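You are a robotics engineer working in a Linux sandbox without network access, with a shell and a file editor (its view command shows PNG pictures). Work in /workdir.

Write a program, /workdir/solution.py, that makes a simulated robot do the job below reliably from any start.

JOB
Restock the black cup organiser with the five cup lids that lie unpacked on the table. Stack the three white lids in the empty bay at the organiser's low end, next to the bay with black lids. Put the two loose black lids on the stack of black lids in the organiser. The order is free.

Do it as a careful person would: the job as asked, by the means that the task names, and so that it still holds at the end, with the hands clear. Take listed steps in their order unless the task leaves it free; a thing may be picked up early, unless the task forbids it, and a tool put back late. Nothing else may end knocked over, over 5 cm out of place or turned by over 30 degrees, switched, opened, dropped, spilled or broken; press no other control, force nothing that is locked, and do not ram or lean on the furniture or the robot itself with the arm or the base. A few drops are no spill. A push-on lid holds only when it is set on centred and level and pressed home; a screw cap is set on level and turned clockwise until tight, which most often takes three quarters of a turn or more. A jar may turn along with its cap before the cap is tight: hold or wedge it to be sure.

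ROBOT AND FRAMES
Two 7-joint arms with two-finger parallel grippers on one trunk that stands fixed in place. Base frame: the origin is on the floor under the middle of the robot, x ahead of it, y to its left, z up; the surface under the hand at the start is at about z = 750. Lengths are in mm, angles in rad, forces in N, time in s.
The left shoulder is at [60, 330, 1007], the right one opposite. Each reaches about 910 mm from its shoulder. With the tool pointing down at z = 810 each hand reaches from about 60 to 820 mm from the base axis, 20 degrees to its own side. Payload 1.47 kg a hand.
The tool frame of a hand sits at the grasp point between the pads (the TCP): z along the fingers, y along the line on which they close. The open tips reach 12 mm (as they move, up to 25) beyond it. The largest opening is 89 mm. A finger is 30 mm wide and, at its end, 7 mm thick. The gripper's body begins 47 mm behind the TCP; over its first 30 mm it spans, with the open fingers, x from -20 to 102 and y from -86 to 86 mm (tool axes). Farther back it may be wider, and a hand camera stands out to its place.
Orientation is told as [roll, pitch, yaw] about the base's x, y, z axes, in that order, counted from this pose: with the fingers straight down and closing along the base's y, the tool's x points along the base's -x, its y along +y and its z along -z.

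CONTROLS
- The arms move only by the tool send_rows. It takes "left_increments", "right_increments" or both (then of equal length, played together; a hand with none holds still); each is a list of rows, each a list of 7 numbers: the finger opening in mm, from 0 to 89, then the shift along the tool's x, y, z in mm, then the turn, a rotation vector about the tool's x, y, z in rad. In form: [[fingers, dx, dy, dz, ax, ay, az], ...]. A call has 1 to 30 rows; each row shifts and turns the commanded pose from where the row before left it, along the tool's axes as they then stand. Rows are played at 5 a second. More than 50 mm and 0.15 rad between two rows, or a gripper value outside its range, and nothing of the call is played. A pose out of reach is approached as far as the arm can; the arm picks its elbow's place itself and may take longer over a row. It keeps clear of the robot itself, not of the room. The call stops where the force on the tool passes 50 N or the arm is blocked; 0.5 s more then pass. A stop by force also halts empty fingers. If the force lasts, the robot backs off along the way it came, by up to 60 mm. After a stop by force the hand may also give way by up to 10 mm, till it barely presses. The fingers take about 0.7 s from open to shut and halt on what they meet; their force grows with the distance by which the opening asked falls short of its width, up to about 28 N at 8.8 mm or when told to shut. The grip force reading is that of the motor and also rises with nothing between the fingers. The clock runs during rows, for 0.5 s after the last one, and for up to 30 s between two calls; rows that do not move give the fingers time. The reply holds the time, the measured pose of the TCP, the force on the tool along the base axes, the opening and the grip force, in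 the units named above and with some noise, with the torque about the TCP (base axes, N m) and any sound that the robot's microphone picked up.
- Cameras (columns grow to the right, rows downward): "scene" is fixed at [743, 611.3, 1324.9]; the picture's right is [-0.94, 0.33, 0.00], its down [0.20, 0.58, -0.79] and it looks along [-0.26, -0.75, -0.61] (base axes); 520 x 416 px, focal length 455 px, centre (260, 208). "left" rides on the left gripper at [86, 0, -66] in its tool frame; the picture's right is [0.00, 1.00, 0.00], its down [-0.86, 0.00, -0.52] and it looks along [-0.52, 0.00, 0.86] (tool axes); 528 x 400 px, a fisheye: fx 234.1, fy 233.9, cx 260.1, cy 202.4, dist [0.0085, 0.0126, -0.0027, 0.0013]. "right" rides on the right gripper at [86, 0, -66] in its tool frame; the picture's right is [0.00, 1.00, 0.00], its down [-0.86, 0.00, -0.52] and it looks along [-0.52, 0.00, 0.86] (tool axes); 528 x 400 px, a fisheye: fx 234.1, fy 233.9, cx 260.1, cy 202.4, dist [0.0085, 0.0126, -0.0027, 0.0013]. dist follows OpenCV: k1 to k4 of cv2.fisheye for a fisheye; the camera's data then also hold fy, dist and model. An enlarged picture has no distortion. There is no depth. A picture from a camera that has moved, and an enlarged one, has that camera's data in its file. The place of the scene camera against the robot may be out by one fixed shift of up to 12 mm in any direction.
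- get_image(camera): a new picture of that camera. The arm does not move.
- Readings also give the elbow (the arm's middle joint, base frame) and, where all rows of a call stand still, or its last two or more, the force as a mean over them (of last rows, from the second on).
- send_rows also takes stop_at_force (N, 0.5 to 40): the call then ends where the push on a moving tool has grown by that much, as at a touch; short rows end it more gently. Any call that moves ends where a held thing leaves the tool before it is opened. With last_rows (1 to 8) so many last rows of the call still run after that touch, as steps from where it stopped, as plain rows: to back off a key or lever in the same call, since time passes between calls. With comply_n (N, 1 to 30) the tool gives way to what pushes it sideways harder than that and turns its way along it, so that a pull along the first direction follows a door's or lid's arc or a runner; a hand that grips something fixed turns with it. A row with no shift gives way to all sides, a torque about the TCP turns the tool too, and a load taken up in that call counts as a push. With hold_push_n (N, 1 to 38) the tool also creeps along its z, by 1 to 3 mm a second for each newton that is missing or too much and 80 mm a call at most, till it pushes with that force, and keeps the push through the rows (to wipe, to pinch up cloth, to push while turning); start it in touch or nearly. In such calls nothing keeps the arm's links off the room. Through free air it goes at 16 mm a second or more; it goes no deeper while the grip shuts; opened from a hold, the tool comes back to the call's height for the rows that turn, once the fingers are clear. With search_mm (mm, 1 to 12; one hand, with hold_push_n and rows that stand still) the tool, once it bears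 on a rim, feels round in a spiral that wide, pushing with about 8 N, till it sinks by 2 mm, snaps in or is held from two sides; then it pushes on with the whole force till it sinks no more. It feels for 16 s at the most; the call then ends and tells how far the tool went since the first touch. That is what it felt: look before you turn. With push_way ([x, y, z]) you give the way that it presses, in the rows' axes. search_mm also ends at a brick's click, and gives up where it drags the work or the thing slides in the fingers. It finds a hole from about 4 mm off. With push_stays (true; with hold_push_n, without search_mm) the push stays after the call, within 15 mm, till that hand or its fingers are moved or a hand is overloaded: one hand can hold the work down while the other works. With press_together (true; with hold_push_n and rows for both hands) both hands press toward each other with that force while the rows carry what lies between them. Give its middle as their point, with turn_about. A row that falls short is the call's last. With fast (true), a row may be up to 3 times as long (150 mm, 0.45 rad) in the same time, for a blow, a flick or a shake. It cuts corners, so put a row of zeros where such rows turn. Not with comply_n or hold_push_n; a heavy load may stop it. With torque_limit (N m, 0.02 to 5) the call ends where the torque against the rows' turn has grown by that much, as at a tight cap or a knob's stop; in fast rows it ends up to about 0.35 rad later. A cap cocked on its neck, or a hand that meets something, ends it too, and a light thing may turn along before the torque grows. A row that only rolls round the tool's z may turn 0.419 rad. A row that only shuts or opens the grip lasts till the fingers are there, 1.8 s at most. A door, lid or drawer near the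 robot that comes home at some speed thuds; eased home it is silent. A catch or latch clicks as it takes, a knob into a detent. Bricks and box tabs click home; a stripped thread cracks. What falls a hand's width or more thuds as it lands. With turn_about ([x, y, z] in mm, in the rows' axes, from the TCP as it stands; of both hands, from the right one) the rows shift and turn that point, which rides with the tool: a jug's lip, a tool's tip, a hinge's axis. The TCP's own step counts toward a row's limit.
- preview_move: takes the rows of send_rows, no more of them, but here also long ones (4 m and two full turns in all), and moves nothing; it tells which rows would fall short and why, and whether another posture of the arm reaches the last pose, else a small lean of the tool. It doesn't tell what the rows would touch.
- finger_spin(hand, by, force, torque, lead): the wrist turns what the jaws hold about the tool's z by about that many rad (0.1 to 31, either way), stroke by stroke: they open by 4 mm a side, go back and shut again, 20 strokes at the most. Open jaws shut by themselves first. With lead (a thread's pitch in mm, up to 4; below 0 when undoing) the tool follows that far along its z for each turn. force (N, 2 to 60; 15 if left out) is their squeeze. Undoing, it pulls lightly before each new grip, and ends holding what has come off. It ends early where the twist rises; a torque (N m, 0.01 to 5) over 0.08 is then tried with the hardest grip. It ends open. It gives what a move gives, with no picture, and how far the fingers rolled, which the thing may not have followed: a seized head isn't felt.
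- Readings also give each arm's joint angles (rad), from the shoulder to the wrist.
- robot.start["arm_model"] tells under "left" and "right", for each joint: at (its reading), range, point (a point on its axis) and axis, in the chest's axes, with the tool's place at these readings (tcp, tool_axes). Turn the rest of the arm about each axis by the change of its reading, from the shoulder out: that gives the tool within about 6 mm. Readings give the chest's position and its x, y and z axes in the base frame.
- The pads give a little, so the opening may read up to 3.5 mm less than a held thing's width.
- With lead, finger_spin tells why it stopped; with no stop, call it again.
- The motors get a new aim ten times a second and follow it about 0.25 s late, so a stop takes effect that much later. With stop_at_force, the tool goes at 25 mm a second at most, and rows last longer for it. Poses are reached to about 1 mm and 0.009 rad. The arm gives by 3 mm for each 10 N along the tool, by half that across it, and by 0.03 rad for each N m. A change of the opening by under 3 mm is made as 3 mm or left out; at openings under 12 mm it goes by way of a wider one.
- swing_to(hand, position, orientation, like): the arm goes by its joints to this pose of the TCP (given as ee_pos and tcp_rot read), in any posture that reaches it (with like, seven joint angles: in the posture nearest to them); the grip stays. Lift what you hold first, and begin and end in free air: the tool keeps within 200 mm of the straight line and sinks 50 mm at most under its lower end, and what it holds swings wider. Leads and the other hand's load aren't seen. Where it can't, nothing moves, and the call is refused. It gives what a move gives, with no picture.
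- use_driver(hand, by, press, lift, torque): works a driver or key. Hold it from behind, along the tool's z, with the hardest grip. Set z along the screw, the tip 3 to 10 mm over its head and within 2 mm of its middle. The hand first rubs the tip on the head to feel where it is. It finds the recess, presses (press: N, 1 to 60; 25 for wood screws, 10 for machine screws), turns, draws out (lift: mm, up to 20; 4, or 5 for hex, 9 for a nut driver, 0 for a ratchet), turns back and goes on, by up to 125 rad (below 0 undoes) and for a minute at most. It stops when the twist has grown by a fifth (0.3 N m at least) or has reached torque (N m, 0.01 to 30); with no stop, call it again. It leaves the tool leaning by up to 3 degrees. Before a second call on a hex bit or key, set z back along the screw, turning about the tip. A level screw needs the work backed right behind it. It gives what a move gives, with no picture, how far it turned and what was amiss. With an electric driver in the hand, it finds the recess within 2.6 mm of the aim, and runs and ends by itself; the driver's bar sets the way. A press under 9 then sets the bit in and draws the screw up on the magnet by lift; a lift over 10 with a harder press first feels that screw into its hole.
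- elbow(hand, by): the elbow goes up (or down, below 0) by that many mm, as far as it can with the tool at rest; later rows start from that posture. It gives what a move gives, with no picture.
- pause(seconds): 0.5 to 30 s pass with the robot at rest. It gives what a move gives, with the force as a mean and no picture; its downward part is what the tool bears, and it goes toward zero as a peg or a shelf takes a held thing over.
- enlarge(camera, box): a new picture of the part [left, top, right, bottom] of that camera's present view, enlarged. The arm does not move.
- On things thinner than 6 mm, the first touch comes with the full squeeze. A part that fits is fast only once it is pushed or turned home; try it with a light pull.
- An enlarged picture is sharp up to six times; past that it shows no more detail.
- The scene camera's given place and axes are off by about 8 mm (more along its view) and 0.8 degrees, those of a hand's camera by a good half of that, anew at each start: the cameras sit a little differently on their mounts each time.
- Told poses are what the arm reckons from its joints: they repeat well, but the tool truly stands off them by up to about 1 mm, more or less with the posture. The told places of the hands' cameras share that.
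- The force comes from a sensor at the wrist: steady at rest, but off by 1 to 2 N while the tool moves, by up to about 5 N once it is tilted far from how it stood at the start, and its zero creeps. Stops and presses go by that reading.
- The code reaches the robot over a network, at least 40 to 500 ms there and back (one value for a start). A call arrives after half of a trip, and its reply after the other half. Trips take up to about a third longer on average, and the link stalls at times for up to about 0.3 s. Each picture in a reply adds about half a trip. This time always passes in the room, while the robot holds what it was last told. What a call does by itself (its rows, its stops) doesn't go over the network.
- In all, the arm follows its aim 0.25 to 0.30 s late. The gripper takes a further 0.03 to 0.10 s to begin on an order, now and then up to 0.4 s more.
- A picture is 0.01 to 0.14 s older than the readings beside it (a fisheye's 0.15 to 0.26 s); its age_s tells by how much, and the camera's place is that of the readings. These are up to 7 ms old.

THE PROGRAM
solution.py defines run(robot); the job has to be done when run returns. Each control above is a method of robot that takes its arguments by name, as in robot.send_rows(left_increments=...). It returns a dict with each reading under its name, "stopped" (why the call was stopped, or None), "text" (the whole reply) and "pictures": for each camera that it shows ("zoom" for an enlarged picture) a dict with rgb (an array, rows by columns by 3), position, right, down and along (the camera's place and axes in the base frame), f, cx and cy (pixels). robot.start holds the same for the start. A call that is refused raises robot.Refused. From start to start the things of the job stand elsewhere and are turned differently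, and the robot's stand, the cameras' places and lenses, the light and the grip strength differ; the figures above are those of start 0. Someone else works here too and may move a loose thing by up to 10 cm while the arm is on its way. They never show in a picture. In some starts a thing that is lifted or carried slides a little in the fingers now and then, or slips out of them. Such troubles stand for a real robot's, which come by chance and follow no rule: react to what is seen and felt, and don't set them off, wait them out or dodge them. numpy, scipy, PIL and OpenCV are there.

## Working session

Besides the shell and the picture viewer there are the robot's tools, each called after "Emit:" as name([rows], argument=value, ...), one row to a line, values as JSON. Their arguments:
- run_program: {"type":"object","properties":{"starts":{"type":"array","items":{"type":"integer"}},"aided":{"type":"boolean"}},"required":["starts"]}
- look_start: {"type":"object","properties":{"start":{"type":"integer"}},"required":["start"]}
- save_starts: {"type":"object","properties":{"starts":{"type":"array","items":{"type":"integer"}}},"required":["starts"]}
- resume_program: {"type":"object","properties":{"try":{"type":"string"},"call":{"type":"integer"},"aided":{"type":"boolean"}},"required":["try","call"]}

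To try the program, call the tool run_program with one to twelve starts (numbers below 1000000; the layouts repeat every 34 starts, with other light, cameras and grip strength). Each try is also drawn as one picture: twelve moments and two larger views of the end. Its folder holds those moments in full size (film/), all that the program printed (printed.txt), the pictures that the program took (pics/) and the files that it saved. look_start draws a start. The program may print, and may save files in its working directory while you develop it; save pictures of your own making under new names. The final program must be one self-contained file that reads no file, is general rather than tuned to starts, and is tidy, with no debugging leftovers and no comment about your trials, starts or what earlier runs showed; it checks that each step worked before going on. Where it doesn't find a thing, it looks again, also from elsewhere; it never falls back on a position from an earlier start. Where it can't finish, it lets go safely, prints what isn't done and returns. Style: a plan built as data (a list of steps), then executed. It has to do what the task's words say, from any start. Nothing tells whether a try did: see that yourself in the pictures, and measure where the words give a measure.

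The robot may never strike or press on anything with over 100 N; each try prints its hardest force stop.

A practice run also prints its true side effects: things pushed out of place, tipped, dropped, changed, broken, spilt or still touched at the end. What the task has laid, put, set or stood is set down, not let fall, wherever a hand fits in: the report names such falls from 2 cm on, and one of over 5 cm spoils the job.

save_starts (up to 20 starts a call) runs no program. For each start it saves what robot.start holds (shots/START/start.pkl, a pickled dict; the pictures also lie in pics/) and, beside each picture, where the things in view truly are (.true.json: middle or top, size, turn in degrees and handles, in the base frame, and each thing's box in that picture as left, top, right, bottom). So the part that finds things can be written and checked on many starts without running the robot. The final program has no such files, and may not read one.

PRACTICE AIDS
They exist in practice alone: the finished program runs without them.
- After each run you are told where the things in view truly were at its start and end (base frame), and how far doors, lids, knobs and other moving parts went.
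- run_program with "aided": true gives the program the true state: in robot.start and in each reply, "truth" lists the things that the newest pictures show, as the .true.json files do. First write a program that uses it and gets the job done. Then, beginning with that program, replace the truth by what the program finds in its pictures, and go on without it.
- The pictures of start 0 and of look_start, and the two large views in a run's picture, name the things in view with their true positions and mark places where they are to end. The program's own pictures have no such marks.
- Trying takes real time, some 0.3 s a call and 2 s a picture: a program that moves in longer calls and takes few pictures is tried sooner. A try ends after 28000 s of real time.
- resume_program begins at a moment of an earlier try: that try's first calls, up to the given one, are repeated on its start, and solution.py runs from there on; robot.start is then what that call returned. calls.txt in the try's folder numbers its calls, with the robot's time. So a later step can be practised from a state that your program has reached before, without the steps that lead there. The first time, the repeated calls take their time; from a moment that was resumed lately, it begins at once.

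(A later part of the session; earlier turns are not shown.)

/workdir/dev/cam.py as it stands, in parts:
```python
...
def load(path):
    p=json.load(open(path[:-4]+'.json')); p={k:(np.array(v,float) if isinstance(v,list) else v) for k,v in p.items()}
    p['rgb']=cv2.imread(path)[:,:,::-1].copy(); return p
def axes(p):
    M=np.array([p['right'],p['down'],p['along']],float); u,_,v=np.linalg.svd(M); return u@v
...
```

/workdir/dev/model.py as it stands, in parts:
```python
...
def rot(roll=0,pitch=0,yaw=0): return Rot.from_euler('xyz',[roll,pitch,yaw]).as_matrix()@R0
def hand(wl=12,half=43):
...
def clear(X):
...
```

Emit:
run_program(starts=[0,14], aided=true)

```text
start 0: the program ran to its end; ended at 225 s after 159 calls; force stops 0; side effects: none; picture: runs/007_start0/film.png
truly, at the start (base frame, mm): cup lid middle [596.0, 163.0, 758.0], turned 48.0 degrees; front left organiser bay top [746.0, 13.0, 753.0], turned -90.0 degrees; cup lid middle [475.0, -3.0, 758.0], turned -137.0 degrees; cup lid middle [509.0, -183.0, 758.0], turned 70.0 degrees; cup lid middle [542.0, -333.0, 758.0], turned 96.0 degrees; cup lid middle [787.0, 195.0, 758.0], turned -80.0 degrees; cup lid middle [746.0, -113.0, 785.0], turned 30.0 degrees; cup lid middle [746.0, -113.0, 791.0], turned 120.0 degrees; plastic bag middle [530.0, 348.0, 765.0]; wooden tray middle [528.0, 336.0, 758.0], turned -90.0 degrees; paper cup middle [926.0, -113.0, 923.0], turned 112.0 degrees; paper cup middle [926.0, -113.0, 907.0], turned 157.0 degrees; paper cup middle [926.0, -113.0, 892.0], turned -158.0 degrees; cup organiser middle [835.0, -42.0, 818.0], turned -90.0 degrees; paper cup middle [926.0, -8.0, 907.0], turned 67.0 degrees; paper cup middle [926.0, -8.0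, 892.0], turned 112.0 degrees
truly, at the end (base frame, mm): front left organiser bay top [735.0, -14.0, 753.0], turned -86.0 degrees; cup lid middle [732.0, -16.0, 776.0], turned 73.0 degrees; cup lid middle [740.0, -123.0, 818.0], turned 101.0 degrees; front right organiser bay top [744.0, -140.0, 753.0], turned -86.0 degrees; cup lid middle [793.0, 267.0, 758.0], turned -85.0 degrees; cup lid middle [745.0, -137.0, 785.0], turned 41.0 degrees; cup lid middle [745.0, -137.0, 791.0], turned 131.0 degrees; plastic bag middle [530.0, 348.0, 765.0]; wooden tray middle [528.0, 336.0, 758.0], turned -90.0 degrees
-0.002, 0.001, -0.799] F [0.4, -0.2, -0.1] op 88.8 0.2 J7 -1.913  
205 r fingers None tip [ 542.77 -332.41  761.5 ] [-0.002, 0.001, -0.799] F [0.4, 0.1, 1.2] op 82.7 4.4 J7 -1.913  
207 r move [ 542. -333.  805.] tip [ 541.27 -333.21  804.3 ] [-0.002, 0.001, -0.799] F [0.1, -0.5, -0.1] op 82.7 3.8 J7 -1.991  
{'name': 'cup lid', 'centre': [541.0, -333.0, 801.0], 'size': [95.0, 95.0, 17.0], 'yaw': 96.0, 'tilt': 0, 'foot_top_z': [793.0, 810.0]}
210 r move [ 600. -113.  805.] tip [ 600.77 -113.43  806.2 ] [0.007, 0.0, -0.801] F [0.1, -0.2, -0.1] op 82.3 3.9 J7 -1.571  
{'name': 'cup lid', 'centre': [601.0, -114.0, 803.0], 'size': [95.0, 95.0, 17.0], 'yaw': 96.0, 'tilt': 1, 'foot_top_z': [794.0, 812.0]}
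213 r move [ 746. -113.  850.] tip [ 745.56 -113.09  849.51] [0.029, -0.017, -0.801] F [0.3, -0.1, -0.3] op 82.3 4.1 J7 -1.855  
{'name': 'cup lid', 'centre': [746.0, -113.0, 846.0], 'size': [95.0, 95.0, 17.0], 'yaw': 96.0, 'tilt': 2, 'foot_top_z': [836.0, 857.0]}
214 r move [ 745.56 -113.09  825.  ] tip [ 745.56 -113.75  825.51] [0.026, -0.01, -0.801] F [0.3, 0.0, 0.2] op 80.8 0.1 J7 -1.85 stopped in row 3 (right hand): the held thing left the tool; the commanded pose is now the 
216 r move [ 745.56 -113.09  802.  ] tip [ 746.15 -113.96  824.11] [0.025, -0.01, -0.801] F [0.5, -0.8, 0.9] op 80.8 0.4 J7 -1.85 stopped in row 3 (right hand): the force on the tool changed by as much as was asked; the  
{'name': 'cup lid', 'centre': [741.0, -121.0, 818.0], 'size': [95.0, 95.0, 17.0], 'yaw': 100.0, 'tilt': 13, 'foot_top_z': [795.0, 842.0]}
217 r fingers None tip [ 745.66 -114.22  824.7 ] [0.017, -0.009, -0.801] F [-0.2, -0.6, 1.7] op 88.8 0.1 J7 -1.861  
219 r move [ 745.56 -113.09  850.  ] tip [ 745.64 -112.45  849.01] [0.03, -0.014, -0.799] F [0.2, -0.1, 0.1] op 88.8 0.1 J7 -1.862  
{'name': 'cup lid', 'centre': [740.0, -123.0, 818.0], 'size': [95.0, 95.0, 17.0], 'yaw': 101.0, 'tilt': 13, 'foot_top_z': [795.0, 841.0]}
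221 r move [ 735.56 -113.09  900.  ] tip [ 735.14 -113.33  900.51] [0.016, -0.037, -0.098] F [0.1, -0.1, -0.3] op 88.8 0.1 J7 -2.539  
STACKS [([737.0, -17.0, 761.0], 0), ([737.0, -17.0, 767.0], 0), ([732.0, -16.0, 776.0], 9), ([740.0, -123.0, 818.0], 13), ([744.0, -137.0, 761.0], 0), ([744.0, -137.0, 767.0], 0), ([744.0, -137.0, 773.0], 0), ([745.0, -137.0, 779.0], 0), ([745.0, -137.0, 785.0], 0), ([745.0, -137.0, 791.0], 0)]
225 r move [ 340. -500.  990.] tip [ 338.46 -498.46  988.8 ] [0.005, 0.0, -1.002] F [0.8, -0.9, -0.3] op 88.8 0.1 J7 -2.946

start 14: the program ran to its end; ended at 271 s after 156 calls; force stops 0; side effects: none; picture: runs/007_start14/film.png
truly, at the start (base frame, mm): cup lid middle [589.0, 157.0, 758.0], turned 61.0 degrees; front left organiser bay top [746.0, 113.0, 753.0], turned -90.0 degrees; cup lid middle [429.0, 116.0, 758.0], turned 58.0 degrees; cup lid middle [486.0, -58.0, 758.0], turned -165.0 degrees; cup lid middle [547.0, -203.0, 758.0], turned 9.0 degrees; cup lid middle [746.0, 264.0, 758.0], turned 108.0 degrees; cup lid middle [746.0, -13.0, 785.0], turned 30.0 degrees; cup lid middle [746.0, -13.0, 791.0], turned 120.0 degrees; plastic bag middle [530.0, 448.0, 765.0]; wooden tray middle [528.0, 436.0, 758.0], turned -90.0 degrees
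truly, at the end (base frame, mm): front left organiser bay top [746.0, 113.0, 753.0], turned -90.0 degrees; cup lid middle [747.0, 107.0, 767.0], turned 60.0 degrees; cup lid middle [747.0, 107.0, 773.0], turned -164.0 degrees; cup lid middle [746.0, -14.0, 807.0], turned 9.0 degrees; cup lid middle [749.0, -11.0, 798.0], turned 107.0 degrees; cup lid middle [749.0, -11.0, 785.0], turned 30.0 degrees; cup lid middle [749.0, -11.0, 791.0], turned 120.0 degrees; plastic bag middle [530.0, 448.0, 765.0]; wooden tray middle [528.0, 436.0, 758.0], turned -90.0 degrees
17.0], 'yaw': 9.0, 'tilt': 0, 'foot_top_z': [750.0, 767.0]}
244 r move [ 547. -203.  761.] tip [ 545.98 -203.66  760.8 ] [-0.009, 0.003, -0.81] F [0.6, 0.8, -0.1] op 88.9 0.1 J7 -2.002  
246 r fingers None tip [ 545.98 -203.66  761.1 ] [-0.009, 0.003, -0.81] F [0.7, 0.8, 0.3] op 82.4 3.2 J7 -2.002  
247 r move [ 547. -203.  805.] tip [ 546.35 -203.05  804.3 ] [0.005, 0.0, -0.796] F [0.4, 0.6, -0.4] op 82.4 3.7 J7 -2.035  
{'name': 'cup lid', 'centre': [546.0, -204.0, 802.0], 'size': [95.0, 95.0, 17.0], 'yaw': 10.0, 'tilt': 1, 'foot_top_z': [792.0, 811.0]}
250 r move [600. -13. 805.] tip [600.4  -12.86 804.8 ] [0.002, 0.002, -0.799] F [0.3, 0.5, -0.3] op 82.4 3.2 J7 -1.726  
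{'name': 'cup lid', 'centre': [601.0, -13.0, 802.0], 'size': [95.0, 95.0, 17.0], 'yaw': 10.0, 'tilt': 1, 'foot_top_z': [793.0, 812.0]}
254 r move [746. -13. 850.] tip [745.71 -13.34 849.91] [0.162, -0.061, -0.803] F [0.4, 0.4, -0.2] op 82.4 3.2 J7 -1.855  
{'name': 'cup lid', 'centre': [746.0, -13.0, 848.0], 'size': [95.0, 95.0, 17.0], 'yaw': 9.0, 'tilt': 10, 'foot_top_z': [829.0, 867.0]}
256 r move [745.71 -13.34 825.  ] tip [745.98 -13.07 824.09] [0.154, -0.056, -0.803] F [0.3, 0.8, -0.1] op 82.4 3.2 J7 -1.855  
259 r move [745.71 -13.34 802.  ] tip [745.01 -13.42 811.56] [0.143, -0.049, -0.811] F [0.2, 0.8, 0.5] op 82.4 3.5 J7 -1.848 stopped in row 10 (right hand): the force on the tool changed by as much as was asked; the 
{'name': 'cup lid', 'centre': [746.0, -14.0, 809.0], 'size': [95.0, 95.0, 17.0], 'yaw': 9.0, 'tilt': 8, 'foot_top_z': [792.0, 827.0]}
261 r fingers None tip [745.11 -13.42 811.66] [0.143, -0.049, -0.811] F [0.3, 0.7, -0.2] op 88.9 0.1 J7 -1.848  
263 r move [745.71 -13.34 850.  ] tip [746.03 -13.27 850.  ] [0.161, -0.054, -0.801] F [0.3, 0.7, -0.5] op 88.9 0.0 J7 -1.861  
{'name': 'cup lid', 'centre': [746.0, -14.0, 807.0], 'size': [95.0, 95.0, 17.0], 'yaw': 9.0, 'tilt': 6, 'foot_top_z': [792.0, 822.0]}
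266 r move [735.71 -13.34 900.  ] tip [735.86 -13.16 900.31] [0.09, -0.147, -0.105] F [0.3, 0.6, -0.3] op 88.9 0.1 J7 -2.524  
STACKS [([747.0, 107.0, 761.0], 0), ([747.0, 107.0, 767.0], 0), ([747.0, 107.0, 773.0], 0), ([746.0, -14.0, 807.0], 6), ([749.0, -11.0, 798.0], 1), ([749.0, -11.0, 761.0], 0), ([749.0, -11.0, 767.0], 0), ([749.0, -11.0, 773.0], 0), ([749.0, -11.0, 779.0], 0), ([749.0, -11.0, 785.0], 0), ([749.0, -11.0, 791.0], 0)]
271 r move [ 340. -500.  990.] tip [ 339.29 -499.76  989.3 ] [0.007, -0.001, -1.004] F [0.7, 0.1, -0.3] op 88.9 0.0 J7 -2.611
```

```bash
cd /workdir; cat > dev/pp.sh <<'E'
sed -e "s/'name': 'cup lid', //; s/'size': \[95.0, 95.0, 17.0\], //; s/stopped in row/STOP/; s/the force on the tool changed.*/force/; s/\.0\b//g; s/  */ /g; s/, /,/g" $1
E
sh dev/pp.sh runs/007_start0/printed.txt | sed -n '9,82p' | cut -c1-190
```

```text
25 l move [596. 163. 880.] tip [596.32 162.56 879.4 ] [-0.003,0,0.567] F [0.4,0,0.1] op 88.8 0 J7 -2.332 
26 l move [596. 163. 830.] tip [596.12 162.78 830.6 ] [-0.002,0,0.567] F [0.2,-0.1,0] op 88.8 0 J7 -2.356 
29 l move [596. 163. 775.] tip [596.32 163.56 774.7 ] [-0.003,0,0.567] F [0.2,-0.1,-0.2] op 88.8 0 J7 -2.372 
30 l move [596. 163. 775.] tip [596.32 163.5 774.7 ] [0.003,0.005,0.576] F [0.2,0,-0.1] op 88.8 0.1 J7 -2.361 
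{'centre': [596,163,758],'yaw': 48,'tilt': 0,'foot_top_z': [750,767]}
32 l move [596. 163. 761.] tip [595.77 162.68 761.3 ] [0.002,-0.007,0.567] F [0.3,-0.2,0] op 88.8 0.1 J7 -2.363 
34 l fingers None tip [595.77 162.68 761.5 ] [0.002,-0.007,0.567] F [0.5,-0.1,0.4] op 82.7 4.3 J7 -2.363 
35 l move [596. 163. 805.] tip [596.26 162.98 805.4 ] [0,0.003,0.569] F [0.2,0,0] op 82.7 3.7 J7 -2.353 
{'centre': [597,163,802],'yaw': 48,'tilt': 1,'foot_top_z': [793,811]}
38 l move [600. 8. 805.] tip [599.93 7.97 804.5 ] [-0.003,-0.001,0.57] F [0.3,-0.1,0.1] op 82.7 4.2 J7 -2.098 
{'centre': [600,8,802],'yaw': 48,'tilt': 0,'foot_top_z': [793,811]}
41 l move [746. 8. 850.] tip [745.85 8.67 850.22] [-0.15,-0.096,0.576] F [0.4,-0.4,-0.1] op 82.7 4.3 J7 -2.176 
{'centre': [747,8,847],'yaw': 48,'tilt': 10,'foot_top_z': [829,866]}
42 l move [744.85 8.67 850. ] tip [745.85 8.57 850.22] [-0.15,-0.096,0.576] F [0.3,-0.3,0] op 82.7 4.2 J7 -2.176 
43 l move [744.85 8.67 850. ] tip [744.64 8.69 849.93] [-0.155,-0.091,0.585] F [0.3,-0.3,-0.2] op 82.7 4 J7 -2.173 
47 l move [744.85 8.67 783. ] tip [744.41 8.39 783.56] [-0.129,-0.08,0.574] F [0.2,-0.3,-0.1] op 82.7 3.3 J7 -2.175 
49 l move [744.85 8.67 760. ] tip [744.39 9.43 769.66] [-0.126,-0.08,0.574] F [0.1,-0.3,0.5] op 82.3 3.9 J7 -2.175 STOP 9 (left hand): force
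{'centre': [745,9,767],'yaw': 48,'tilt': 6,'foot_top_z': [751,782]}
51 l fingers None tip [744.59 9.31 769.66] [-0.127,-0.08,0.574] F [0.3,-0.4,0] op 88.8 0.1 J7 -2.175 
53 l move [744.85 8.67 850. ] tip [744.6 8.6 850.41] [-0.146,-0.094,0.576] F [0.2,-0.4,0] op 88.8 0 J7 -2.168 
{'centre': [745,8,761],'yaw': 47,'tilt': 0,'foot_top_z': [753,770]}
56 l move [734.85 8.67 900. ] tip [735.01 8.23 899.73] [-0.094,-0.157,0.108] F [0.4,-0.3,0] op 88.8 0.1 J7 -2.608 
STACKS [([745,8,761],0),([746,-113,761],0),([746,-113,767],0),([746,-113,773],0),([746,-113,779],0),([746,-113,785],0),([746,-113,791],0)]
58 l move [475. -3. 880.] tip [474.38 -2.03 881.5 ] [-0.001,0.002,0.571] F [0.6,-0.2,0.3] op 88.8 0 J7 -1.92 
59 l move [475. -3. 830.] tip [475.27 -3.53 829.2 ] [-0.001,0.003,0.571] F [0.4,-0.2,0.1] op 88.8 0.1 J7 -1.925 
61 l move [475. -3. 775.] tip [475.09 -2.73 775.1 ] [0.005,-0.002,0.569] F [0.3,-0.1,-0.1] op 88.8 0 J7 -1.943 
{'centre': [475,-3,758],'yaw': -137,'tilt': 0,'foot_top_z': [750,767]}
63 l move [475. -3. 761.] tip [474.25 -2.65 761.3 ] [-0.001,0.005,0.569] F [0.4,-0.1,0.1] op 88.8 0.1 J7 -1.953 
65 l fingers None tip [474.37 -2.73 761.7 ] [-0.001,0.003,0.569] F [0.6,-0.2,0.5] op 81.9 2.8 J7 -1.953 
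66 l move [475. -3. 805.] tip [475.09 -2.74 804.6 ] [0.004,-0.002,0.569] F [0.5,-0.1,-0.4] op 81.9 2.3 J7 -1.93 
{'centre': [476,-3,801],'yaw': -136,'tilt': 0,'foot_top_z': [792,810]}
68 l move [600. 8. 805.] tip [599.74 7.84 804.8 ] [-0.005,0,0.567] F [0.2,-0.1,-0.2] op 81.9 1.8 J7 -2.093 
{'centre': [600,8,802],'yaw': -137,'tilt': 0,'foot_top_z': [793,811]}
72 l move [746. 8. 850.] tip [745.82 8.68 849.93] [-0.153,-0.099,0.585] F [0.3,-0.1,-0.7] op 81.9 2.1 J7 -2.15 
{'centre': [747,8,847],'yaw': -136,'tilt': 11,'foot_top_z': [828,867]}
73 l move [744.82 8.68 850. ] tip [744.51 8.18 850.11] [-0.148,-0.094,0.576] F [0.5,-0.3,-0.2] op 81.9 2 J7 -2.159 
76 l move [744.82 8.68 789. ] tip [745.62 8.37 789.36] [-0.131,-0.08,0.574] F [0.3,0.1,0] op 81.9 2.8 J7 -2.157 
78 l move [744.82 8.68 766. ] tip [744.91 8.79 772.46] [-0.129,-0.08,0.574] F [0.5,-0.3,0.4] op 80.8 0.3 J7 -2.157 STOP 9 (left hand): the held thing left the tool; the commanded pose is now
{'centre': [747,7,761],'yaw': 47,'tilt': 0,'foot_top_z': [753,770]}
80 l fingers None tip [744.89 8.78 772.46] [-0.129,-0.078,0.574] F [0.3,-0.4,-0.1] op 88.8 0 J7 -2.159 
83 l move [744.82 8.68 850. ] tip [744.53 8.65 850.42] [-0.15,-0.094,0.576] F [0.4,-0.3,-0.2] op 88.8 0 J7 -2.152 
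{'centre': [750,5,767],'yaw': -136,'tilt': 0,'foot_top_z': [759,776]}
85 l move [734.82 8.68 900. ] tip [734.94 8.76 900.22] [-0.092,-0.152,0.114] F [0.4,-0.3,-0.3] op 88.8 0 J7 -2.588 
STACKS [([750,5,761],0),([750,5,767],0),([746,-113,761],0),([746,-113,767],0),([746,-113,773],0),([746,-113,779],0),([746,-113,785],0),([746,-113,791],0)]
88 l move [ 509. -183. 880.] tip [ 506.9 -181.85 880.2 ] [0.003,-0.002,0.562] F [0.5,0,-0.2] op 88.8 0.1 J7 -1.742 
89 l move [ 509. -183. 830.] tip [ 509.39 -183.84 829.8 ] [-0.002,0.002,0.572] F [0.3,0,-0.2] op 88.8 0.1 J7 -1.735 
91 l move [ 509. -183. 775.] tip [ 509.59 -182.34 774.9 ] [-0.002,0.002,0.572] F [0.2,0,-0.1] op 88.8 0.1 J7 -1.735 
92 l move [ 509. -183. 775.] tip [ 508.49 -182.94 775.1 ] [-0.002,0.002,0.572] F [0.5,0,-0.1] op 88.8 0 J7 -1.733 
{'centre': [509,-183,758],'yaw': 70,'tilt': 0,'foot_top_z': [750,767]}
94 l move [ 509. -183. 761.] tip [ 509.14 -182.93 761.6 ] [0.003,-0.005,0.572] F [0.4,0,-0.2] op 88.8 0 J7 -1.726 
96 l fingers None tip [ 509.84 -183.53 762.1 ] [0.003,-0.005,0.564] F [0.3,0,1.1] op 82.3 3.1 J7 -1.735 
97 l move [ 509. -183. 805.] tip [ 508.89 -182.84 804.8 ] [-0.002,0.002,0.573] F [0.2,-0.1,-0.4] op 82.3 3 J7 -1.728 
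{'centre': [509,-183,801],'yaw': 71,'tilt': 0,'foot_top_z': [792,810]}
100 l move [600. 8. 805.] tip [599.63 8.81 804.8 ] [0.009,0,0.571] F [0.4,-0.4,-0.3] op 82.3 2.9 J7 -2.061 
{'centre': [599,8,801],'yaw': 71,'tilt': 0,'foot_top_z': [792,810]}
103 l move [746. 8. 850.] tip [746.24 8.24 850.44] [-0.161,-0.096,0.578] F [0.2,-0.5,-0.1] op 82.3 3.2 J7 -2.149 
{'centre': [747,8,847],'yaw': 70,'tilt': 11,'foot_top_z': [828,865]}
104 l move [745.24 8.24 850. ] tip [744.86 8.11 850.12] [-0.148,-0.098,0.576] F [0.3,-0.3,-0.4] op 82.3 2.6 J7 -2.143 
107 l move [745.24 8.24 795. ] tip [745.36 7.87 795.18] [-0.138,-0.078,0.576] F [0.5,-0.5,-0.2] op 82.3 3.3 J7 -2.147 
110 l move [745.24 8.24 772. ] tip [744.5 7.88 781.07] [-0.133,-0.085,0.574] F [0.5,-0.5,-0.1] op 82.3 3.3 J7 -2.142 STOP 9 (left hand): force
{'centre': [746,7,778],'yaw': 70,'tilt': 10,'foot_top_z': [761,795]}
112 l fingers None tip [744.6 7.78 781.47] [-0.133,-0.085,0.574] F [0.4,-0.4,0] op 88.8 0.1 J7 -2.142 
114 l move [745.24 8.24 850. ] tip [746.14 8.59 850.62] [-0.148,-0.096,0.576] F [0.3,-0.5,-0.2] op 88.8 0.1 J7 -2.14 
{'centre': [745,7,776],'yaw': 70,'tilt': 9,'foot_top_z': [760,792]}
116 l move [735.24 8.24 900. ] tip [734.7 8.18 899.11] [-0.089,-0.15,0.106] F [0.3,-0.4,-0.2] op 88.8 0.1 J7 -2.581 
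STACKS [([750,5,761],0),([751,5,767],0),([745,7,776],9),([746,-113,761],0),([746,-113,767],0),([746,-113,773],0),([746,-113,779],0),([746,-113,785],0),([746,-113,791],0)]
118 l move [787. 195. 880.] tip [786.65 194.2 879.45] [-0.001,-0.148,0.105] F [0.5,-0.4,0.1] op 88.8 0.2 J7 -2.815 
121 l move [787. 195. 830.] tip [787.04 195.27 829.97] [-0.003,-0.154,0.101] F [0.4,-0.3,0] op 88.8 0 J7 -2.81 
122 l move [787. 195. 775.] tip [786.78 195.28 775.16] [-0.002,-0.15,0.1] F [0.4,-0.3,-0.2] op 88.8 0.1 J7 -2.82 
{'centre': [793,269,758],'yaw': -86,'tilt': 0,'foot_top_z': [750,767]}
124 l move [787. 195. 761.] tip [786.75 195.41 767.35] [0,-0.148,0.1] F [0.4,-0.4,0.3] op 88.8 0 J7 -2.819 STOP 5 (left hand): force
126 l fingers None tip [787.38 196.16 769.76] [0.004,-0.15,0.099] F [0.8,0.5,2.6] op 81.7 0.9 J7 -2.817 
127 l move [787. 195. 805.] tip [786.55 193.71 802.65] [0,-0.148,0.1] F [0.4,-0.4,-0.3] op 80.8 0 J7 -2.817 
{'centre': [793,267,758],'yaw': -85,'tilt': 0,'foot_top_z': [750,767]}
```

```bash
cd /workdir; cat > dev/search.py <<'E'
from model import *
def stretch(S,tip,R):
    d=S-(tip-(246.8+14)*R[:,2]); a=d@R[:,2]
    return np.hypot(np.linalg.norm(d-a*R[:,2])-76,a)
H0=hand(8,42.6)
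SL,SR=np.array([60,330,1007.]),np.array([60,-330,1007.])
def pitch_for(S,tip,yaw,lim=644):
    for p in np.arange(0,.41,.01):
        if max(stretch(S,tip+[0,0,dz],rot(0,-p,yaw)) for dz in(0,15))<lim: return p
for bx,by in [(646,13),(696,63),(746,113),(746,63),(746,13)]:
    print('bay',bx,by)
    for z in (763.5,769.5):
      for nm,S in(('L',SL),('R',SR)):
        res=[]
        for yaw in np.arange(-.3,.91,.1):
            p0=pitch_for(S,np.array([bx,by-5,z]),yaw)
            if p0 is None: continue
            for p in np.arange(p0,.36,.05):
              Hh=H0@rot(0,-p,yaw).T
              for dy in range(-14,7,2):
                for sx in (0,4,8):
                  res.append((round(clear(Hh+[56+sx*np.cos(yaw),dy+sx*np.sin(yaw),z]).min(),1),round(yaw,2),round(p,2),dy,sx))
        res.sort(reverse=True); print('  white',z,nm,np.array(res[:2]).tolist(),np.array([r for r in res if r[4]==0][:3]).tolist())
    for nm,S in(('L',SL),('R',SR)):
        res=[]
        for yaw in list(np.arange(-1.1,-.5,.04))+list(np.arange(.5,1.1,.04)):
            p=pitch_for(S,np.array([bx,by-126,799.5]),yaw)
            if p is None: continue
            Hh=H0@rot(0,-p,yaw).T
            for sx in (0,2,4,6):
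                  res.append((round(clear(Hh+[56+sx*np.cos(yaw),-126+sx*np.sin(yaw),799.5]).min(),1),round(yaw,2),round(p,2),sx))
        res.sort(reverse=True); print('  black',nm,np.array(res[:3]).tolist(),np.array([r for r in res if r[3]==0][:1]).tolist())
E
cd dev; time python3 search.py
```

```text
bay 646 13
  white 763.5 L [[5.4, 0.6, 0.1, 6.0, 0.0], [4.8, 0.6, 0.15, 6.0, 4.0]] [[5.4, 0.6, 0.1, 6.0, 0.0], [4.6, 0.6, 0.15, 6.0, 0.0], [4.4, 0.6, 0.1, 4.0, 0.0]]
  white 763.5 R [[5.4, 0.6, 0.1, 6.0, 0.0], [4.8, 0.6, 0.15, 6.0, 4.0]] [[5.4, 0.6, 0.1, 6.0, 0.0], [4.6, 0.6, 0.15, 6.0, 0.0], [4.4, 0.6, 0.1, 4.0, 0.0]]
  white 769.5 L [[8.6, 0.6, 0.2, 6.0, 4.0], [8.4, 0.6, 0.1, 6.0, 0.0]] [[8.4, 0.6, 0.1, 6.0, 0.0], [8.4, 0.6, 0.1, 4.0, 0.0], [7.5, 0.6, 0.15, 6.0, 0.0]]
  white 769.5 R [[8.6, 0.6, 0.2, 6.0, 4.0], [8.4, 0.6, 0.1, 6.0, 0.0]] [[8.4, 0.6, 0.1, 6.0, 0.0], [8.4, 0.6, 0.1, 4.0, 0.0], [7.5, 0.6, 0.15, 6.0, 0.0]]
  black L [[4.7, -0.82, 0.07, 0.0], [4.4, -0.78, 0.07, 0.0], [4.3, -0.78, 0.07, 2.0]] [[4.7, -0.82, 0.07, 0.0]]
  black R [[5.4, -0.78, 0.0, 0.0], [4.5, -0.82, 0.0, 0.0], [4.1, -0.74, 0.0, 0.0]] [[5.4, -0.78, 0.0, 0.0]]
bay 696 63
  white 763.5 L [[5.4, 0.6, 0.1, 6.0, 0.0], [4.8, 0.6, 0.15, 6.0, 4.0]] [[5.4, 0.6, 0.1, 6.0, 0.0], [4.6, 0.6, 0.15, 6.0, 0.0], [4.4, 0.6, 0.1, 4.0, 0.0]]
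  white 763.5 R [[5.4, 0.6, 0.1, 6.0, 0.0], [4.8, 0.6, 0.15, 6.0, 4.0]] [[5.4, 0.6, 0.1, 6.0, 0.0], [4.6, 0.6, 0.15, 6.0, 0.0], [4.4, 0.6, 0.1, 4.0, 0.0]]
  white 769.5 L [[8.6, 0.6, 0.2, 6.0, 4.0], [8.4, 0.6, 0.1, 6.0, 0.0]] [[8.4, 0.6, 0.1, 6.0, 0.0], [8.4, 0.6, 0.1, 4.0, 0.0], [7.5, 0.6, 0.15, 6.0, 0.0]]
  white 769.5 R [[8.6, 0.6, 0.11, 6.0, 0.0], [8.4, 0.6, 0.21, 6.0, 4.0]] [[8.6, 0.6, 0.11, 6.0, 0.0], [8.2, 0.6, 0.11, 4.0, 0.0], [7.7, 0.5, 0.11, 4.0, 0.0]]
  black L [[4.7, -0.82, 0.13, 0.0], [4.5, -0.78, 0.13, 2.0], [3.7, -0.86, 0.13, 0.0]] [[4.7, -0.82, 0.13, 0.0]]
  black R [[5.4, -0.78, 0.0, 0.0], [4.5, -0.82, 0.0, 0.0], [4.1, -0.74, 0.0, 0.0]] [[5.4, -0.78, 0.0, 0.0]]
bay 746 113
  white 763.5 L [[5.1, 0.6, 0.12, 6.0, 0.0], [4.9, 0.6, 0.07, 6.0, 0.0]] [[5.1, 0.6, 0.12, 6.0, 0.0], [4.9, 0.6, 0.07, 6.0, 0.0], [4.8, 0.6, 0.07, 4.0, 0.0]]
  white 763.5 R [] []
  white 769.5 L [[8.5, 0.6, 0.17, 6.0, 4.0], [8.4, 0.6, 0.12, 6.0, 0.0]] [[8.4, 0.6, 0.12, 6.0, 0.0], [8.0, 0.6, 0.12, 4.0, 0.0], [7.9, 0.5, 0.17, 6.0, 0.0]]
  white 769.5 R [] []
  black L [[4.0, -0.82, 0.21, 2.0], [3.6, -0.78, 0.21, 2.0], [3.5, -0.78, 0.21, 4.0]] [[3.4, -0.82, 0.21, 0.0]]
  black R [[1.1, 0.86, 0.17, 4.0], [1.1, 0.78, 0.16, 6.0], [1.0, 0.82, 0.17, 6.0]] [[0.6, 0.98, 0.18, 0.0]]
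bay 746 63
  white 763.5 L [[5.0, 0.6, 0.14, 6.0, 4.0], [4.8, 0.6, 0.14, 6.0, 0.0]] [[4.8, 0.6, 0.14, 6.0, 0.0], [4.5, 0.5, 0.17, 6.0, 0.0], [4.0, 0.6, 0.19, 6.0, 0.0]]
  white 763.5 R [[3.1, 0.5, 0.28, 6.0, 8.0], [3.0, 0.4, 0.28, 6.0, 0.0]] [[3.0, 0.4, 0.28, 6.0, 0.0], [2.2, 0.3, 0.34, 4.0, 0.0], [2.1, 0.5, 0.28, 6.0, 0.0]]
  white 769.5 L [[8.5, 0.6, 0.19, 6.0, 4.0], [7.9, 0.5, 0.17, 6.0, 0.0]] [[7.9, 0.5, 0.17, 6.0, 0.0], [7.8, 0.6, 0.14, 6.0, 0.0], [7.5, 0.6, 0.14, 4.0, 0.0]]
  white 769.5 R [[7.0, 0.4, 0.28, 6.0, 0.0], [6.5, 0.6, 0.28, 6.0, 4.0]] [[7.0, 0.4, 0.28, 6.0, 0.0], [6.2, 0.4, 0.33, 6.0, 0.0], [6.1, 0.3, 0.34, 4.0, 0.0]]
  black L [[3.3, -0.78, 0.31, 4.0], [3.3, -0.86, 0.32, 2.0], [3.1, -0.82, 0.31, 4.0]] [[2.5, -0.86, 0.32, 0.0]]
  black R [[4.0, -0.82, 0.22, 2.0], [3.8, -0.78, 0.2, 2.0], [3.4, -0.78, 0.2, 4.0]] [[3.3, -0.82, 0.22, 0.0]]
bay 746 13
  white 763.5 L [[3.1, 0.5, 0.27, 6.0, 4.0], [2.9, 0.5, 0.27, 6.0, 8.0]] [[2.8, 0.4, 0.29, 6.0, 0.0], [2.7, 0.4, 0.24, 6.0, 0.0], [2.4, 0.5, 0.27, 6.0, 0.0]]
  white 763.5 R [[4.3, 0.6, 0.18, 6.0, 4.0], [4.3, 0.5, 0.18, 6.0, 0.0]] [[4.3, 0.5, 0.18, 6.0, 0.0], [4.1, 0.6, 0.18, 6.0, 0.0], [3.2, 0.6, 0.23, 6.0, 0.0]]
  white 769.5 L [[6.9, 0.4, 0.29, 6.0, 0.0], [6.7, 0.5, 0.27, 6.0, 4.0]] [[6.9, 0.4, 0.29, 6.0, 0.0], [6.4, 0.4, 0.24, 4.0, 0.0], [6.1, 0.5, 0.27, 6.0, 0.0]]
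  white 769.5 R [[8.5, 0.6, 0.19, 6.0, 4.0], [7.9, 0.5, 0.18, 6.0, 0.0]] [[7.9, 0.5, 0.18, 6.0, 0.0], [7.0, 0.4, 0.28, 6.0, 0.0], [6.9, 0.5, 0.23, 6.0, 0.0]]
  black L [] []
  black R [[5.0, -0.78, 0.03, 0.0], [4.6, -0.82, 0.03, 0.0], [4.1, -0.78, 0.03, 2.0]] [[5.0, -0.78, 0.03, 0.0]]
real	0m11.933s
user	0m12.022s
sys	0m0.044s
```

```bash
cd /workdir; cat > dev/sheet.py <<'E'
import pickle,sys,cv2,numpy as np
def sheet(items,cols,out,scale=1,gamma=.7,crop=None):
    ims=[]
    for name,rgb in items:
        i=(255*(rgb[:,:,::-1]/255.)**gamma).astype(np.uint8)
        if crop: i=i[crop[1]:crop[3],crop[0]:crop[2]]
        i=cv2.resize(i,None,fx=scale,fy=scale,interpolation=cv2.INTER_CUBIC if scale>1 else cv2.INTER_AREA)
        cv2.putText(i,name,(3,12),0,0.45,(0,255,255)); ims.append(i)
    h=max(i.shape[0] for i in ims);w=max(i.shape[1] for i in ims)
    M=np.zeros(((len(ims)+cols-1)//cols*h,cols*w,3),np.uint8)
    for k,i in enumerate(ims): M[k//cols*h:k//cols*h+i.shape[0],k%cols*w:k%cols*w+i.shape[1]]=i
    cv2.imwrite(out,M)
E
python3 - <<'E'
import sys; sys.path.insert(0,'dev')
from sheet import *
L=pickle.load(open('runs/007_start14/log.pkl','rb'))
print([(i,l['tag']) for i,l in enumerate(L)])
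ids=[6,7,8,9,10,12,13,14,21,43,44,45]
sheet([(f"{i} {L[i]['tag']}",L[i]['pic']['rgb']) for i in ids],3,'dev/m1.png',1.2,.7,(30,0,500,360))
E
```

```text
[(0, 'cal'), (1, 'cal'), (2, 'cal'), (3, 'cal'), (4, 'cal'), (5, 'cal'), (6, 'hover'), (7, 'low'), (8, 'held'), (9, 'stage'), (10, 'above'), (11, 'down'), (12, 'after'), (13, 'check'), (14, 'hover'), (15, 'low'), (16, 'held'), (17, 'stage'), (18, 'above'), (19, 'down'), (20, 'after'), (21, 'check'), (22, 'hover'), (23, 'low'), (24, 'held'), (25, 'stage'), (26, 'above'), (27, 'down'), (28, 'after'), (29, 'check'), (30, 'hover'), (31, 'low'), (32, 'held'), (33, 'relay'), (34, 'cal'), (35, 'cal'), (36, 'cal'), (37, 'cal'), (38, 'cal'), (39, 'cal'), (40, 'hover'), (41, 'low'), (42, 'held'), (43, 'stage'), (44, 'above'), (45, 'down'), (46, 'after'), (47, 'check'), (48, 'hover'), (49, 'low'), (50, 'held'), (51, 'stage'), (52, 'above'), (53, 'down'), (54, 'after'), (55, 'check')]
```

View /workdir/dev/m1.png

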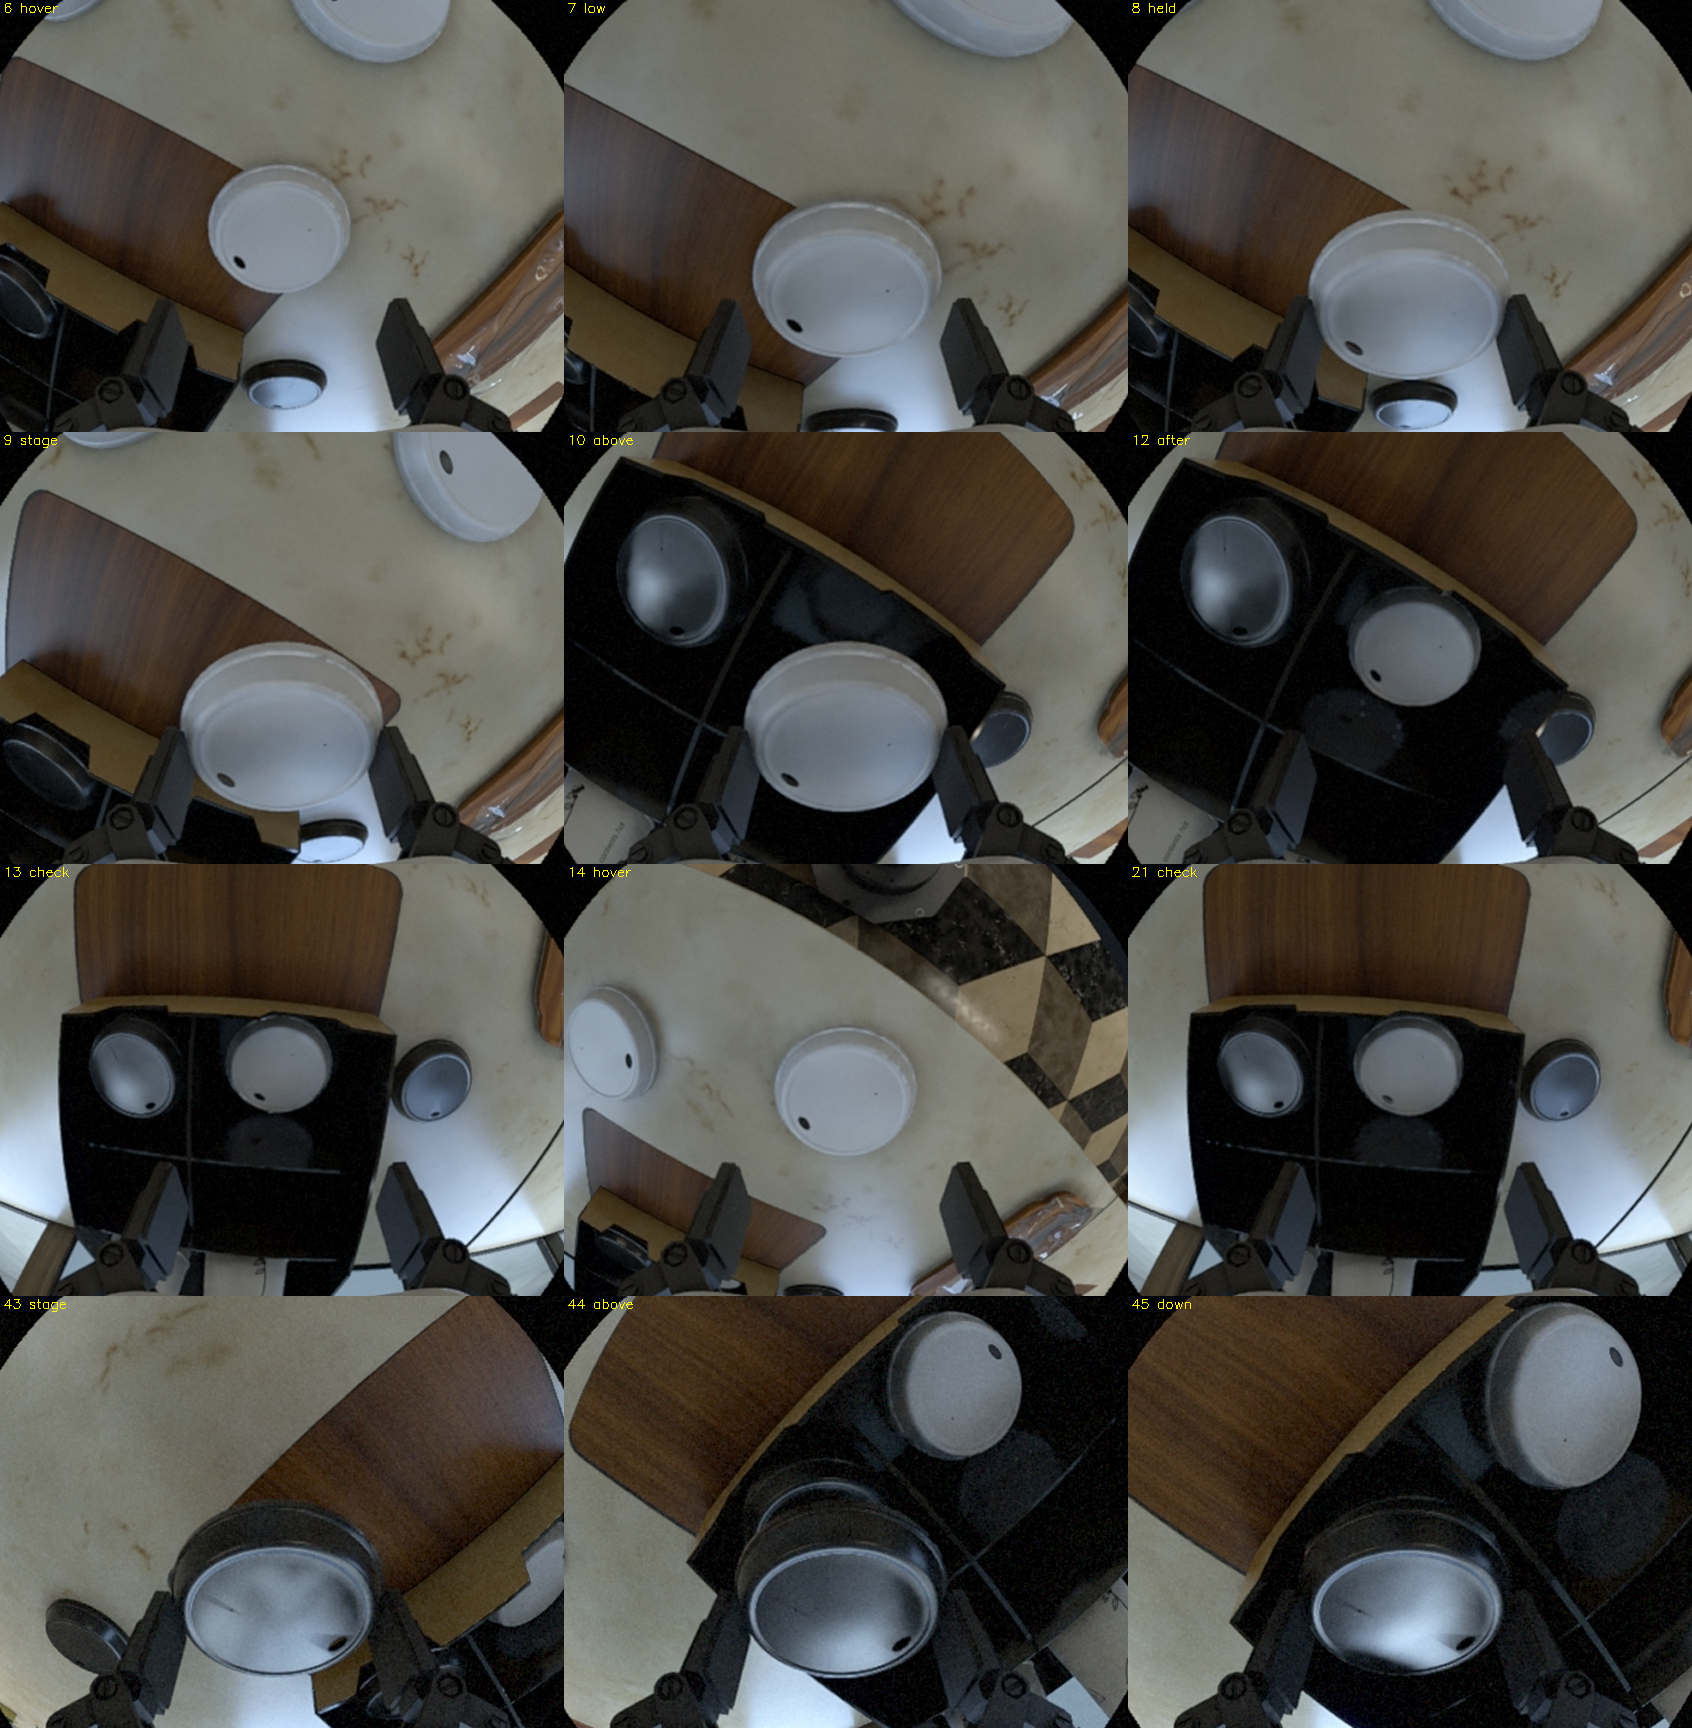

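```bash
cd /workdir; cat > dev/vis.py <<'E'
import numpy as np, cv2
from scipy.optimize import least_squares
from scipy.spatial.transform import Rotation as Rot
DOWN=np.diag([-1.,1,-1]); TABLE=750.
RINGS=np.array([[47.5,0.],[47.5,4.5],[39.8,16.0]])
def turn(v): return Rot.from_rotvec(v).as_matrix()
def grid(*a): return np.stack(np.meshgrid(*a,indexing='ij'),-1)
class View:
    def __init__(s,pic,tcp,R,opening,mount=np.zeros(6)):
        s.pic=pic; s.tcp,s.R,s.opening=tcp,R,opening
        rgb=cv2.GaussianBlur(pic['rgb'].astype(np.float32),(0,0),0.6)
        r,g,b=np.moveaxis(rgb,-1,0)
        s.tones=np.dstack([(r+g+b)/3,1.2*(b-(r+g)/2),0.8*(r-g)])
        s.remount(mount)
    def remount(s,m):
        u,_,v=np.linalg.svd(np.array([s.pic[k] for k in('right','down','along')],float)); A=u@v
        s.origin=np.array(s.pic['position'],float)+m[3:]@A; s.axes=turn(m[:3]).T@A
    def project(s,X):
        p=s.pic; c=(np.asarray(X,float)-s.origin)@s.axes.T
        r=np.hypot(c[...,0],c[...,1])+1e-9; t=np.arctan2(r,c[...,2])
        k=t*np.polyval([*p['dist'][::-1],1],t*t)/r
        return np.stack([p['cx']+p['f']*k*c[...,0],p['cy']+p['fy']*k*c[...,1]],-1)
    def sample(s,X,img=None):
        uv=s.project(X).astype(np.float32)
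        return cv2.remap(s.tones if img is None else img,uv[...,0],uv[...,1],cv2.INTER_LINEAR)
def outline(origin,c,u):
    """silhouette points on the foot plane; c (...,3), u (n,2)"""
    c=np.asarray(c,float); H=origin[2]-c[...,2]
    k=H[...,None]/(H[...,None]-RINGS[:,1])
    cen=origin[:2]+(c[...,None,:2]-origin[:2])*k[...,None]; rad=RINGS[:,0]*k
    sup=cen@u.T+rad[...,None]; i=sup.argmax(-2)
    return np.take_along_axis(cen,i[...,None],-2)+np.take_along_axis(rad,i,-1)[...,None]*u
def dirs(n): a=np.arange(n)*2*np.pi/n; return np.stack([np.cos(a),np.sin(a)],-1)
def from_log(l,m=np.zeros(6)):
    h=l['side'];st=l['state']
    return View(l['pic'],np.array(st[h+'_ee_pos']),Rot.from_euler('xyz',st[h+'_tcp_rot']).as_matrix()@DOWN,st[h+'_opening'],m)
E
python3 - <<'E'
import sys; sys.path.insert(0,'dev')
from vis import *
import pickle
rowsim=[]
for run,ids in (('007_start14',[6,14,15,22,30,48]),('007_start0',[6,14,22,23])):
  L=pickle.load(open(f'runs/{run}/log.pkl','rb'))
  for i in ids:
    l=L[i]; v=from_log(l)
    c=min([t['centre'] for t in l['truth'] if t['name']=='cup lid'],key=lambda c:np.hypot(c[0]-v.tcp[0],c[1]-v.tcp[1]))
    u=dirs(600); yaw=l['state'][l['side']+'_tcp_rot'][2]; u=u@turn([0,0,yaw])[:2,:2].T
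    def strip(c):
        P=outline(v.origin,c,u); o=np.arange(-22,10,.25)
        X=P[None]+o[:,None,None]*u[None]; X=np.dstack([X,np.full(X.shape[:2],c[2])])
        return X
    def sc(c):
        X=strip(c)[84:93,::6]; T=v.sample(X); return np.sqrt(np.linalg.norm(T[-1]-T[0],axis=-1)).mean()
    G=grid(np.arange(-8,8.1,1)+c[0],np.arange(-8,8.1,1)+c[1],np.arange(744,757,2.)).reshape(-1,3)
    b=max(G,key=sc); print(run,i,c,b)
    X=strip(b); im=v.sample(X,l['pic']['rgb'].astype(np.float32))
    im=(im-im.min())/(im.max()-im.min())*255
    T=cv2.GaussianBlur(v.sample(X),(0,0),sigmaX=3,sigmaY=1); g=np.linalg.norm(np.gradient(T,axis=0),axis=-1); g=np.clip(np.sqrt(g)*150,0,255)
    m=np.hstack([im[:,:,::-1],np.dstack([g]*3)]).astype(np.uint8); m[88,::10]=(0,0,255); rowsim.append(m)
cv2.imwrite('dev/m1.png',np.vstack(rowsim))
E
```

```text
007_start14 6 [589.0, 157.0, 758.0] [592. 162. 744.]
007_start14 14 [429.0, 116.0, 758.0] [432. 121. 744.]
007_start14 15 [429.0, 116.0, 758.0] [434. 122. 744.]
007_start14 22 [486.0, -58.0, 758.0] [490. -53. 744.]
007_start14 30 [746.0, 264.0, 758.0] [751. 261. 744.]
007_start14 48 [547.0, -203.0, 758.0] [ 547. -203.  750.]
007_start0 6 [596.0, 163.0, 758.0] [595. 165. 748.]
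007_start0 14 [475.0, -3.0, 758.0] [474.  -1. 748.]
007_start0 22 [509.0, -183.0, 758.0] [ 508. -181.  748.]
007_start0 23 [509.0, -183.0, 758.0] [ 509. -180.  748.]
```

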